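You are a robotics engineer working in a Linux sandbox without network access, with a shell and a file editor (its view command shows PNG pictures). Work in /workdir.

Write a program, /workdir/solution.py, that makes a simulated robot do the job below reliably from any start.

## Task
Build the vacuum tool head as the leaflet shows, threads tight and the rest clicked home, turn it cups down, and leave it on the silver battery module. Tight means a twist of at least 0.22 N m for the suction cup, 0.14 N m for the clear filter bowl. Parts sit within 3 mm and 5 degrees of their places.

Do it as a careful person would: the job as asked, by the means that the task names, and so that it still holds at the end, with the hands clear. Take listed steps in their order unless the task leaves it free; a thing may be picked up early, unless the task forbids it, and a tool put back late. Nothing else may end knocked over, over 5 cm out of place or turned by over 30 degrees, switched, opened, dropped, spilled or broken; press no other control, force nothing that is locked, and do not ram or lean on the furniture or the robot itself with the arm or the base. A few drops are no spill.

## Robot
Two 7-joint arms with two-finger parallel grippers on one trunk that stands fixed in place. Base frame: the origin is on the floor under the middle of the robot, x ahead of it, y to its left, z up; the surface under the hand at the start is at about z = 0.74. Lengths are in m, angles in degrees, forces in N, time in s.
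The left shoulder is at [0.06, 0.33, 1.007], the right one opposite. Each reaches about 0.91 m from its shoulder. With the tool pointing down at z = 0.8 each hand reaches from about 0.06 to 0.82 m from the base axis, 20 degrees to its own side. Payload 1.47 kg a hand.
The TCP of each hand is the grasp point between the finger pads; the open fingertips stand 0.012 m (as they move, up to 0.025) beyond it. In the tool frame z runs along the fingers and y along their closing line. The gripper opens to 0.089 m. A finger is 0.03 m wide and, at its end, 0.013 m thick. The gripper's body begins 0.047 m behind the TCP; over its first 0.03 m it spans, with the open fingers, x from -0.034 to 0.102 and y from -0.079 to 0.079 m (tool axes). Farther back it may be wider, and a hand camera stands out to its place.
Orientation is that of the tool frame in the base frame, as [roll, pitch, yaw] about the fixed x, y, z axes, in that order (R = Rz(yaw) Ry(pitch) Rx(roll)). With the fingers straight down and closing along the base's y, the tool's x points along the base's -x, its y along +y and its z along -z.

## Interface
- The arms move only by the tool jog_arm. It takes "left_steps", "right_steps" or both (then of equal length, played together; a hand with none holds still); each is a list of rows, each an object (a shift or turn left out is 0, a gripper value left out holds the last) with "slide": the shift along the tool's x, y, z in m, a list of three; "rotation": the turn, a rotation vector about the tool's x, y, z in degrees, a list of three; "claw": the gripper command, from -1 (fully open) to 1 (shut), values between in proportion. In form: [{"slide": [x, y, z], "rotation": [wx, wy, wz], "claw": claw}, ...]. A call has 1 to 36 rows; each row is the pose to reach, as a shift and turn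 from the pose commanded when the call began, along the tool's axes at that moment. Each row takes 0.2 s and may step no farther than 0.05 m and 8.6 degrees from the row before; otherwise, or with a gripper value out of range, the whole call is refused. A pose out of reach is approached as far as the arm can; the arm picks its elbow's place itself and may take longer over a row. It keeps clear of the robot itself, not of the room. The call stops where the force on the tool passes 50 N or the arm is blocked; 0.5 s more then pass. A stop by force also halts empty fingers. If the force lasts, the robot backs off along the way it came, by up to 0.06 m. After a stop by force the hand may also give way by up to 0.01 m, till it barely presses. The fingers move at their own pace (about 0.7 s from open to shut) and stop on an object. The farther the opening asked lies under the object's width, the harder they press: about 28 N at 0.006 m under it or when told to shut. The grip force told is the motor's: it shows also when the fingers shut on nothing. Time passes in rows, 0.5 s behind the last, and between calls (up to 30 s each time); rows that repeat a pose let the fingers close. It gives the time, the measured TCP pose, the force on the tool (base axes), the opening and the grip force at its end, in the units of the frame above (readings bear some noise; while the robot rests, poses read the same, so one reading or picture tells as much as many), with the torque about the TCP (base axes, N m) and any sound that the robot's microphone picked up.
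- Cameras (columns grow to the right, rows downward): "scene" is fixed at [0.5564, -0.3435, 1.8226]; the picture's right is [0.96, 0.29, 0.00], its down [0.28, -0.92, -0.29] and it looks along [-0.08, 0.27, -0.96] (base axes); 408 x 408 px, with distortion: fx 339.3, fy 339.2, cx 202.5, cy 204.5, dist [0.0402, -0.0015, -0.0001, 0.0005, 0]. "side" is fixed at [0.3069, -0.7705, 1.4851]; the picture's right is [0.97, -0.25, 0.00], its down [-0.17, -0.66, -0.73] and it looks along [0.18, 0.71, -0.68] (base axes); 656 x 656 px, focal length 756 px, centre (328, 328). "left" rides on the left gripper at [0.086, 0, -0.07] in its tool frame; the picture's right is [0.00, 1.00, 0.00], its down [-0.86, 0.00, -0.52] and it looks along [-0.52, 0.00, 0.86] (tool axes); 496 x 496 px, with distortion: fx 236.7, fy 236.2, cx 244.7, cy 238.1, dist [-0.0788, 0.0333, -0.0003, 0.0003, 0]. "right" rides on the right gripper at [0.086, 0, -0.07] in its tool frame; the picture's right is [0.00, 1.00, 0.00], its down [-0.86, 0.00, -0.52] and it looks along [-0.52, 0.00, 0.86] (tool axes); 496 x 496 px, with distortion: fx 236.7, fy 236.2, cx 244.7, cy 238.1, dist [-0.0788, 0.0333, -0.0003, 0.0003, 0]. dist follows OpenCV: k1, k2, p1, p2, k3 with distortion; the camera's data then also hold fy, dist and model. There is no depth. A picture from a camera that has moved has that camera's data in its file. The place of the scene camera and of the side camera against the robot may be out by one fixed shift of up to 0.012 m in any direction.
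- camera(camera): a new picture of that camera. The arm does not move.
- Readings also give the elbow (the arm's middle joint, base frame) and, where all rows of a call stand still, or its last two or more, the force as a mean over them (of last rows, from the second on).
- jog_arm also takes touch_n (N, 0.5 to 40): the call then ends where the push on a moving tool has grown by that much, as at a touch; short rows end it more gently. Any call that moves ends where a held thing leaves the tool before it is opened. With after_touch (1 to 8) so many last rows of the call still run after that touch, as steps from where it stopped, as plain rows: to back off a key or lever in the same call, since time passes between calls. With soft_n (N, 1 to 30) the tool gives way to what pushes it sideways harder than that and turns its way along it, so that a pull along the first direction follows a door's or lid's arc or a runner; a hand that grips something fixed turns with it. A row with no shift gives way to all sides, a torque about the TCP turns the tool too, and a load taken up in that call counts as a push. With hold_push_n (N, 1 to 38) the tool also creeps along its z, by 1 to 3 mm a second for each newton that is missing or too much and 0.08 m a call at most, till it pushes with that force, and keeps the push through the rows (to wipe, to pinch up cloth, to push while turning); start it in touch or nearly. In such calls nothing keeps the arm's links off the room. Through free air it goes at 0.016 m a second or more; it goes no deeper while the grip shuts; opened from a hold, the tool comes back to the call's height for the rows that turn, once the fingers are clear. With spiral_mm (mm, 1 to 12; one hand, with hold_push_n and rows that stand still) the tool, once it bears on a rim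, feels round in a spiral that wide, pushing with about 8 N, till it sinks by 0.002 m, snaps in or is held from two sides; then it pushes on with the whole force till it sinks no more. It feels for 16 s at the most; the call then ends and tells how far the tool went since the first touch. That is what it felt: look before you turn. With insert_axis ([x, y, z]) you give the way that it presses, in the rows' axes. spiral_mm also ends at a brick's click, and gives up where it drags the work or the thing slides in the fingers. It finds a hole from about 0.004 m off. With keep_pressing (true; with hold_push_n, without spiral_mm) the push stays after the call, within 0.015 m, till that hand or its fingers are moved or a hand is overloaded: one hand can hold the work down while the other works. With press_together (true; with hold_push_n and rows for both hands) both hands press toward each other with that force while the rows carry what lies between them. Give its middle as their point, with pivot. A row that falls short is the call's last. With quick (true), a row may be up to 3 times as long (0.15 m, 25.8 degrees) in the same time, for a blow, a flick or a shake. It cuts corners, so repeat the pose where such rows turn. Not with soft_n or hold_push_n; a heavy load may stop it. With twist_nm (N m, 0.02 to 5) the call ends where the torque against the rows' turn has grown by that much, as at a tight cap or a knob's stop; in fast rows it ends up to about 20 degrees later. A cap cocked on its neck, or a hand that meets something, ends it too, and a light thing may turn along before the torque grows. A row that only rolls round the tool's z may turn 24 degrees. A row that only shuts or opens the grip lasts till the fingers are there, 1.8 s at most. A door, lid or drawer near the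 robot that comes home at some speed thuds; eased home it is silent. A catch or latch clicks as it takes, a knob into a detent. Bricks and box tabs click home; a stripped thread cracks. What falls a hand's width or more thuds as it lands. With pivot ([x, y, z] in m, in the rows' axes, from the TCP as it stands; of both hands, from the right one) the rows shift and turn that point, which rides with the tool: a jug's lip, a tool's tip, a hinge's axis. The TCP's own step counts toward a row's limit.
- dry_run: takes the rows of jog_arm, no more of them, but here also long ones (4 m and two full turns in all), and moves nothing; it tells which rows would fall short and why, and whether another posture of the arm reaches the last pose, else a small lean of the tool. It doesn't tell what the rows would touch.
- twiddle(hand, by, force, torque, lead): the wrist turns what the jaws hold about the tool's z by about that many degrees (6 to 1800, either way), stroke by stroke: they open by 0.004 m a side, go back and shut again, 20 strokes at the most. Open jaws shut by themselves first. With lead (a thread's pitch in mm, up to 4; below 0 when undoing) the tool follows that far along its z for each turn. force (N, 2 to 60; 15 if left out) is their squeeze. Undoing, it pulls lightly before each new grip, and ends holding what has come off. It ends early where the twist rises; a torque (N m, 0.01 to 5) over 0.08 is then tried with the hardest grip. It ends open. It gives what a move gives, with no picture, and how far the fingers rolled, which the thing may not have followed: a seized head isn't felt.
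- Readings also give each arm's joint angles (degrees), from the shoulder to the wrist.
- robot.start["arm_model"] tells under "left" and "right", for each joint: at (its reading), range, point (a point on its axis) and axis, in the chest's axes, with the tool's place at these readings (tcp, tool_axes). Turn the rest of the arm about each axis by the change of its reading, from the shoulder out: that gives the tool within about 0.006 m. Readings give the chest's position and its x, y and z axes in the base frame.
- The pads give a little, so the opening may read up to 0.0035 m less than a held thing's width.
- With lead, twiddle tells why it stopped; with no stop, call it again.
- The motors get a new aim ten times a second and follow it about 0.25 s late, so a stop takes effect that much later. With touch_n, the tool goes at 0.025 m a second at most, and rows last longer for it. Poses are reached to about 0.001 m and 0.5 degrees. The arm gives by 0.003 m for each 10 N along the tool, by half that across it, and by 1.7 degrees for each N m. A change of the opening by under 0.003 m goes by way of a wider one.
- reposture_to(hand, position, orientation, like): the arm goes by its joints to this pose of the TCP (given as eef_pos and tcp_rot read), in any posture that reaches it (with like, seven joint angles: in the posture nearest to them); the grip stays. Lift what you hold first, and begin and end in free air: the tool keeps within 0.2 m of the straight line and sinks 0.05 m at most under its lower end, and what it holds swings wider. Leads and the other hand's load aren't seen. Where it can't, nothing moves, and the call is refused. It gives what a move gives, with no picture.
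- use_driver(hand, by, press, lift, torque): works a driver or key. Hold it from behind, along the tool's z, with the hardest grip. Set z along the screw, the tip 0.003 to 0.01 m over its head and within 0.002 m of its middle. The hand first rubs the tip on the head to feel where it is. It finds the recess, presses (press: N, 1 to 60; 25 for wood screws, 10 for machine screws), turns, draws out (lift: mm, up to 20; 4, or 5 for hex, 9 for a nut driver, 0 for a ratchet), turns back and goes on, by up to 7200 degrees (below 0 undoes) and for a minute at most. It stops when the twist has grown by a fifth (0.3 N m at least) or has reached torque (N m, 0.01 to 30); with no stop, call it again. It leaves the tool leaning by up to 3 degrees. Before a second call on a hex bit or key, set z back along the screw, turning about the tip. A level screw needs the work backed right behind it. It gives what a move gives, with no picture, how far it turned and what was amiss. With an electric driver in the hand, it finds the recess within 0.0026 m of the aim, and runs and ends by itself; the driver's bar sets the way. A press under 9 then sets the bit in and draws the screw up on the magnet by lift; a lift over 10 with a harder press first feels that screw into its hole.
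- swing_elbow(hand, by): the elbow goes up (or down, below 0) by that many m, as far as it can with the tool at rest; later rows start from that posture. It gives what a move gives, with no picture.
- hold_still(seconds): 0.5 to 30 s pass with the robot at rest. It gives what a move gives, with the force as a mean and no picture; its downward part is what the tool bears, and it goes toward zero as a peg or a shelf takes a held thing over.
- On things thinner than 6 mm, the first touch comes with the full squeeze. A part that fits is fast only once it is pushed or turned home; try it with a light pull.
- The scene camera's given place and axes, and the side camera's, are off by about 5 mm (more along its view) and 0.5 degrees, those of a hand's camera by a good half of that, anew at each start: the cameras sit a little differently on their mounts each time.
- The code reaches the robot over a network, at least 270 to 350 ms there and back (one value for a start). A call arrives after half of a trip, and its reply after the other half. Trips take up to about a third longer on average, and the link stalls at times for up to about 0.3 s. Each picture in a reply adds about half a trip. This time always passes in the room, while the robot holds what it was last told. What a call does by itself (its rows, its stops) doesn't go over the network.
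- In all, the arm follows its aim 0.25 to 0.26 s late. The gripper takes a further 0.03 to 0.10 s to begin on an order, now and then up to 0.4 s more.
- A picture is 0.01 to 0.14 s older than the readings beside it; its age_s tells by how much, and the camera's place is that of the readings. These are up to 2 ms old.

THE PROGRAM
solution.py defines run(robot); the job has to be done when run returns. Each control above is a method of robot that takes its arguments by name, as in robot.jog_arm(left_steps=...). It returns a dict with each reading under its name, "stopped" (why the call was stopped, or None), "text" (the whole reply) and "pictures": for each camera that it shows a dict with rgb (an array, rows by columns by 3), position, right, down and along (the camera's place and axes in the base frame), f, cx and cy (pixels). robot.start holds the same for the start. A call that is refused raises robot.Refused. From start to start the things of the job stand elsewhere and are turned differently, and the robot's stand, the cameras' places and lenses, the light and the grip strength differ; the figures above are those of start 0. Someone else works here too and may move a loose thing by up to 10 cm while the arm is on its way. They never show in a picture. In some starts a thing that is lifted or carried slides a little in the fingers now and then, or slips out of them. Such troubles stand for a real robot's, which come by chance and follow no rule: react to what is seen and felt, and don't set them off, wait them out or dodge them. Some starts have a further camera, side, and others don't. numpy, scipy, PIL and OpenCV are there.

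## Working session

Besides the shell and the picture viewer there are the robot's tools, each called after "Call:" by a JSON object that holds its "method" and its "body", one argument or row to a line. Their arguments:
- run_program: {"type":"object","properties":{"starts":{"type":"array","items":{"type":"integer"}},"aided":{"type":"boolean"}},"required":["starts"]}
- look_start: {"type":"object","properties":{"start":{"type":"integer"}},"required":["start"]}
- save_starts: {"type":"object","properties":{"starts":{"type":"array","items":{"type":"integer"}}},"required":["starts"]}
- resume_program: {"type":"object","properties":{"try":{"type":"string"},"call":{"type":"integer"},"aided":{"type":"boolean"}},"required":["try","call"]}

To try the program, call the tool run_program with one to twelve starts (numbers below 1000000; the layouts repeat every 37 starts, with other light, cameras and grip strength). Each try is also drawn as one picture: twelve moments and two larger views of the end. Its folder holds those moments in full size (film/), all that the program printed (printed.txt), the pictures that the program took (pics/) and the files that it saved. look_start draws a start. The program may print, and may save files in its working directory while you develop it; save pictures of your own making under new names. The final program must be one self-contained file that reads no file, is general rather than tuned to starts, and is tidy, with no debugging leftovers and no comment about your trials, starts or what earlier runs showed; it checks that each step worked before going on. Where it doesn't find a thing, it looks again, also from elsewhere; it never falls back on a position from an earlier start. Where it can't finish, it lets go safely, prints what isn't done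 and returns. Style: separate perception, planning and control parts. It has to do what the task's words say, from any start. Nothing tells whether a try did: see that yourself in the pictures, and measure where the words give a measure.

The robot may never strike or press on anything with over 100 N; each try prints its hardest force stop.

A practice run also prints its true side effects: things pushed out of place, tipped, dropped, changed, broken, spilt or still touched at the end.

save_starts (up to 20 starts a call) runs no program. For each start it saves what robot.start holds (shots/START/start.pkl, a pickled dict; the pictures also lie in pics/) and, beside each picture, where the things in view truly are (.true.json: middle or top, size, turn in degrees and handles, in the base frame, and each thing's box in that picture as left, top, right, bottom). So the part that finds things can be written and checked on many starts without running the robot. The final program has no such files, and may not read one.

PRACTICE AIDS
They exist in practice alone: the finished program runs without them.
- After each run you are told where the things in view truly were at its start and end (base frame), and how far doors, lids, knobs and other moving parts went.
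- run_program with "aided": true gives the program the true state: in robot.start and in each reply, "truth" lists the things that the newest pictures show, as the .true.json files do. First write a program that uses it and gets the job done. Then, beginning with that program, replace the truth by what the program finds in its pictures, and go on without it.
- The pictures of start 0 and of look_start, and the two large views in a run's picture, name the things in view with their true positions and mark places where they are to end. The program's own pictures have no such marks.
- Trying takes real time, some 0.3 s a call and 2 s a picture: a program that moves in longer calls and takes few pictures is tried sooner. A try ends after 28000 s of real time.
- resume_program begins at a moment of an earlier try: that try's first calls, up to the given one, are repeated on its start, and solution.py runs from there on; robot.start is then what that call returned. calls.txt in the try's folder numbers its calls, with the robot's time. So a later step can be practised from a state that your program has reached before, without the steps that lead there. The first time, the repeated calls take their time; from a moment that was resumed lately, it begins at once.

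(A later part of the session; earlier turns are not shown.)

```bash
cd /workdir && cat > _m.py <<'EOF'
import numpy as np
# true end places of run 037 (mm): frame, four cups, four spacers, bowl, filter, ejector, silencer, two sensors
E={224:[(511,-250),(544,-332),(476,-332),(545,-168),(477,-168),(476,-332),(545,-168),(544,-333),(478,-168),(511,-276),(511,-276),(511,-214),(511,-214),(548,-241),(474,-241)],
227:[(560,-349),(524,-267),(596,-430),(592,-266),(528,-431),(592,-267),(595,-430),(524,-268),(527,-431),(560,-375),(560,-375),(559,-313),(559,-313),(597,-339),(523,-340)],
232:[(458,-349),(493,-268),(491,-432),(425,-267),(423,-431),(490,-431),(424,-431),(492,-267),(425,-267),(458,-323),(458,-324),(457,-385),(457,-385),(495,-359),(421,-358)],
234:[(560,-250),(593,-333),(595,-169),(525,-332),(527,-168),(528,-168),(525,-331),(596,-169),(592,-332),(560,-276),(560,-277),(561,-214),(561,-214),(597,-242),(523,-241)]}
Y={224:90,227:91,232:-91,234:89}
S=np.array([(x,y) for x in(-82,82) for y in(-34,34)]+[(-26,0),(36,0),(9,37),(9,-37)])
for k,v in E.items():
    a=np.radians(Y[k]); R=np.array([[np.cos(a),-np.sin(a)],[np.sin(a),np.cos(a)]]); P=(np.array(v[1:])-v[0])@R
    print(k,'largest offset from a seat: %.1f mm'%np.linalg.norm(P[:,None]-S,axis=2).min(1).max())
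EOF
python _m.py
```

```text
224 largest offset from a seat: 1.4 mm
227 largest offset from a seat: 0.8 mm
232 largest offset from a seat: 1.5 mm
234 largest offset from a seat: 1.1 mm
```

View /workdir/runs/037_start235/film.png

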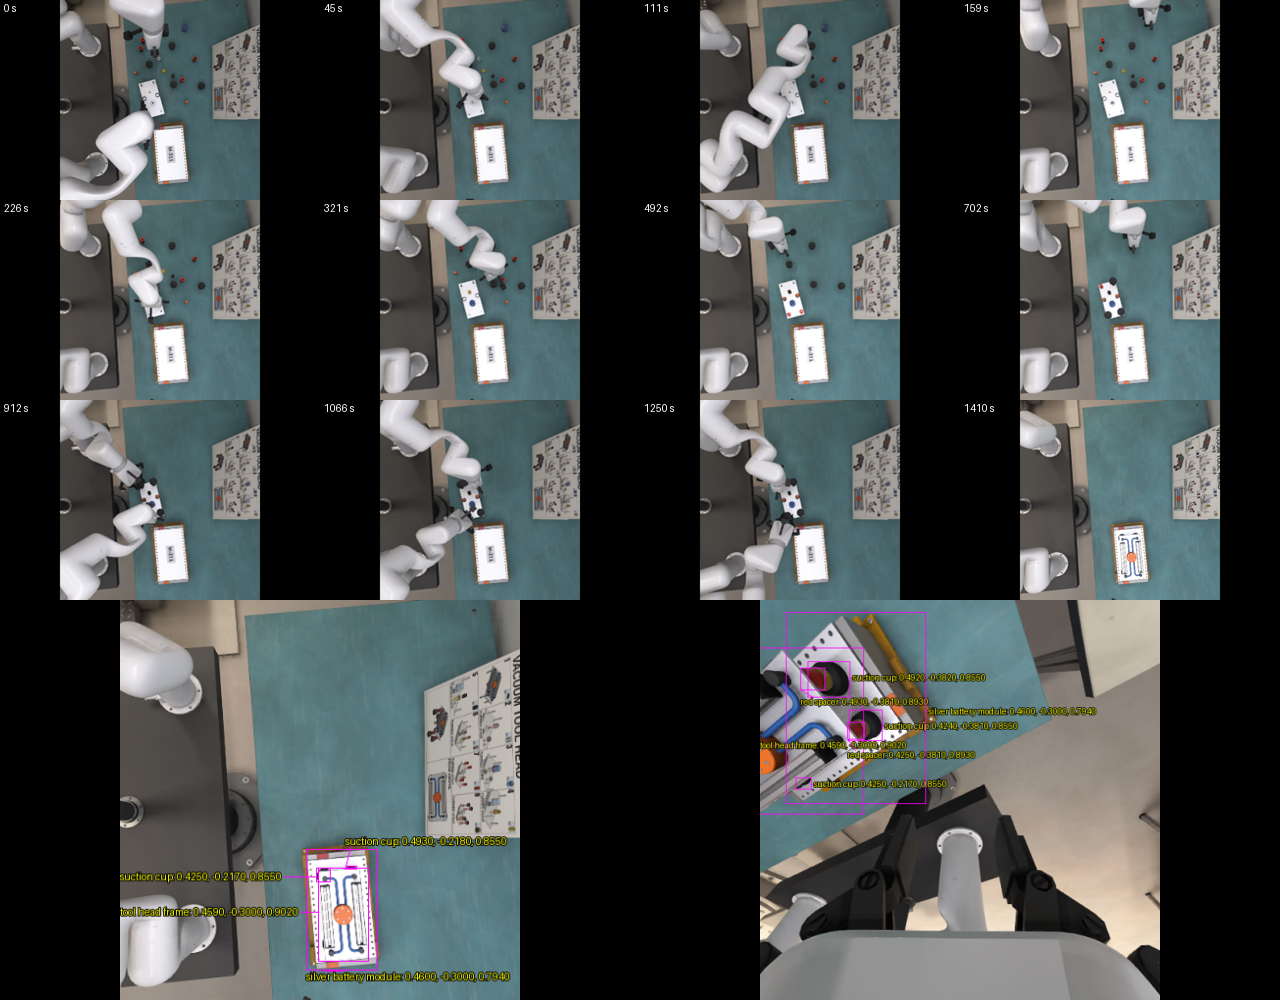

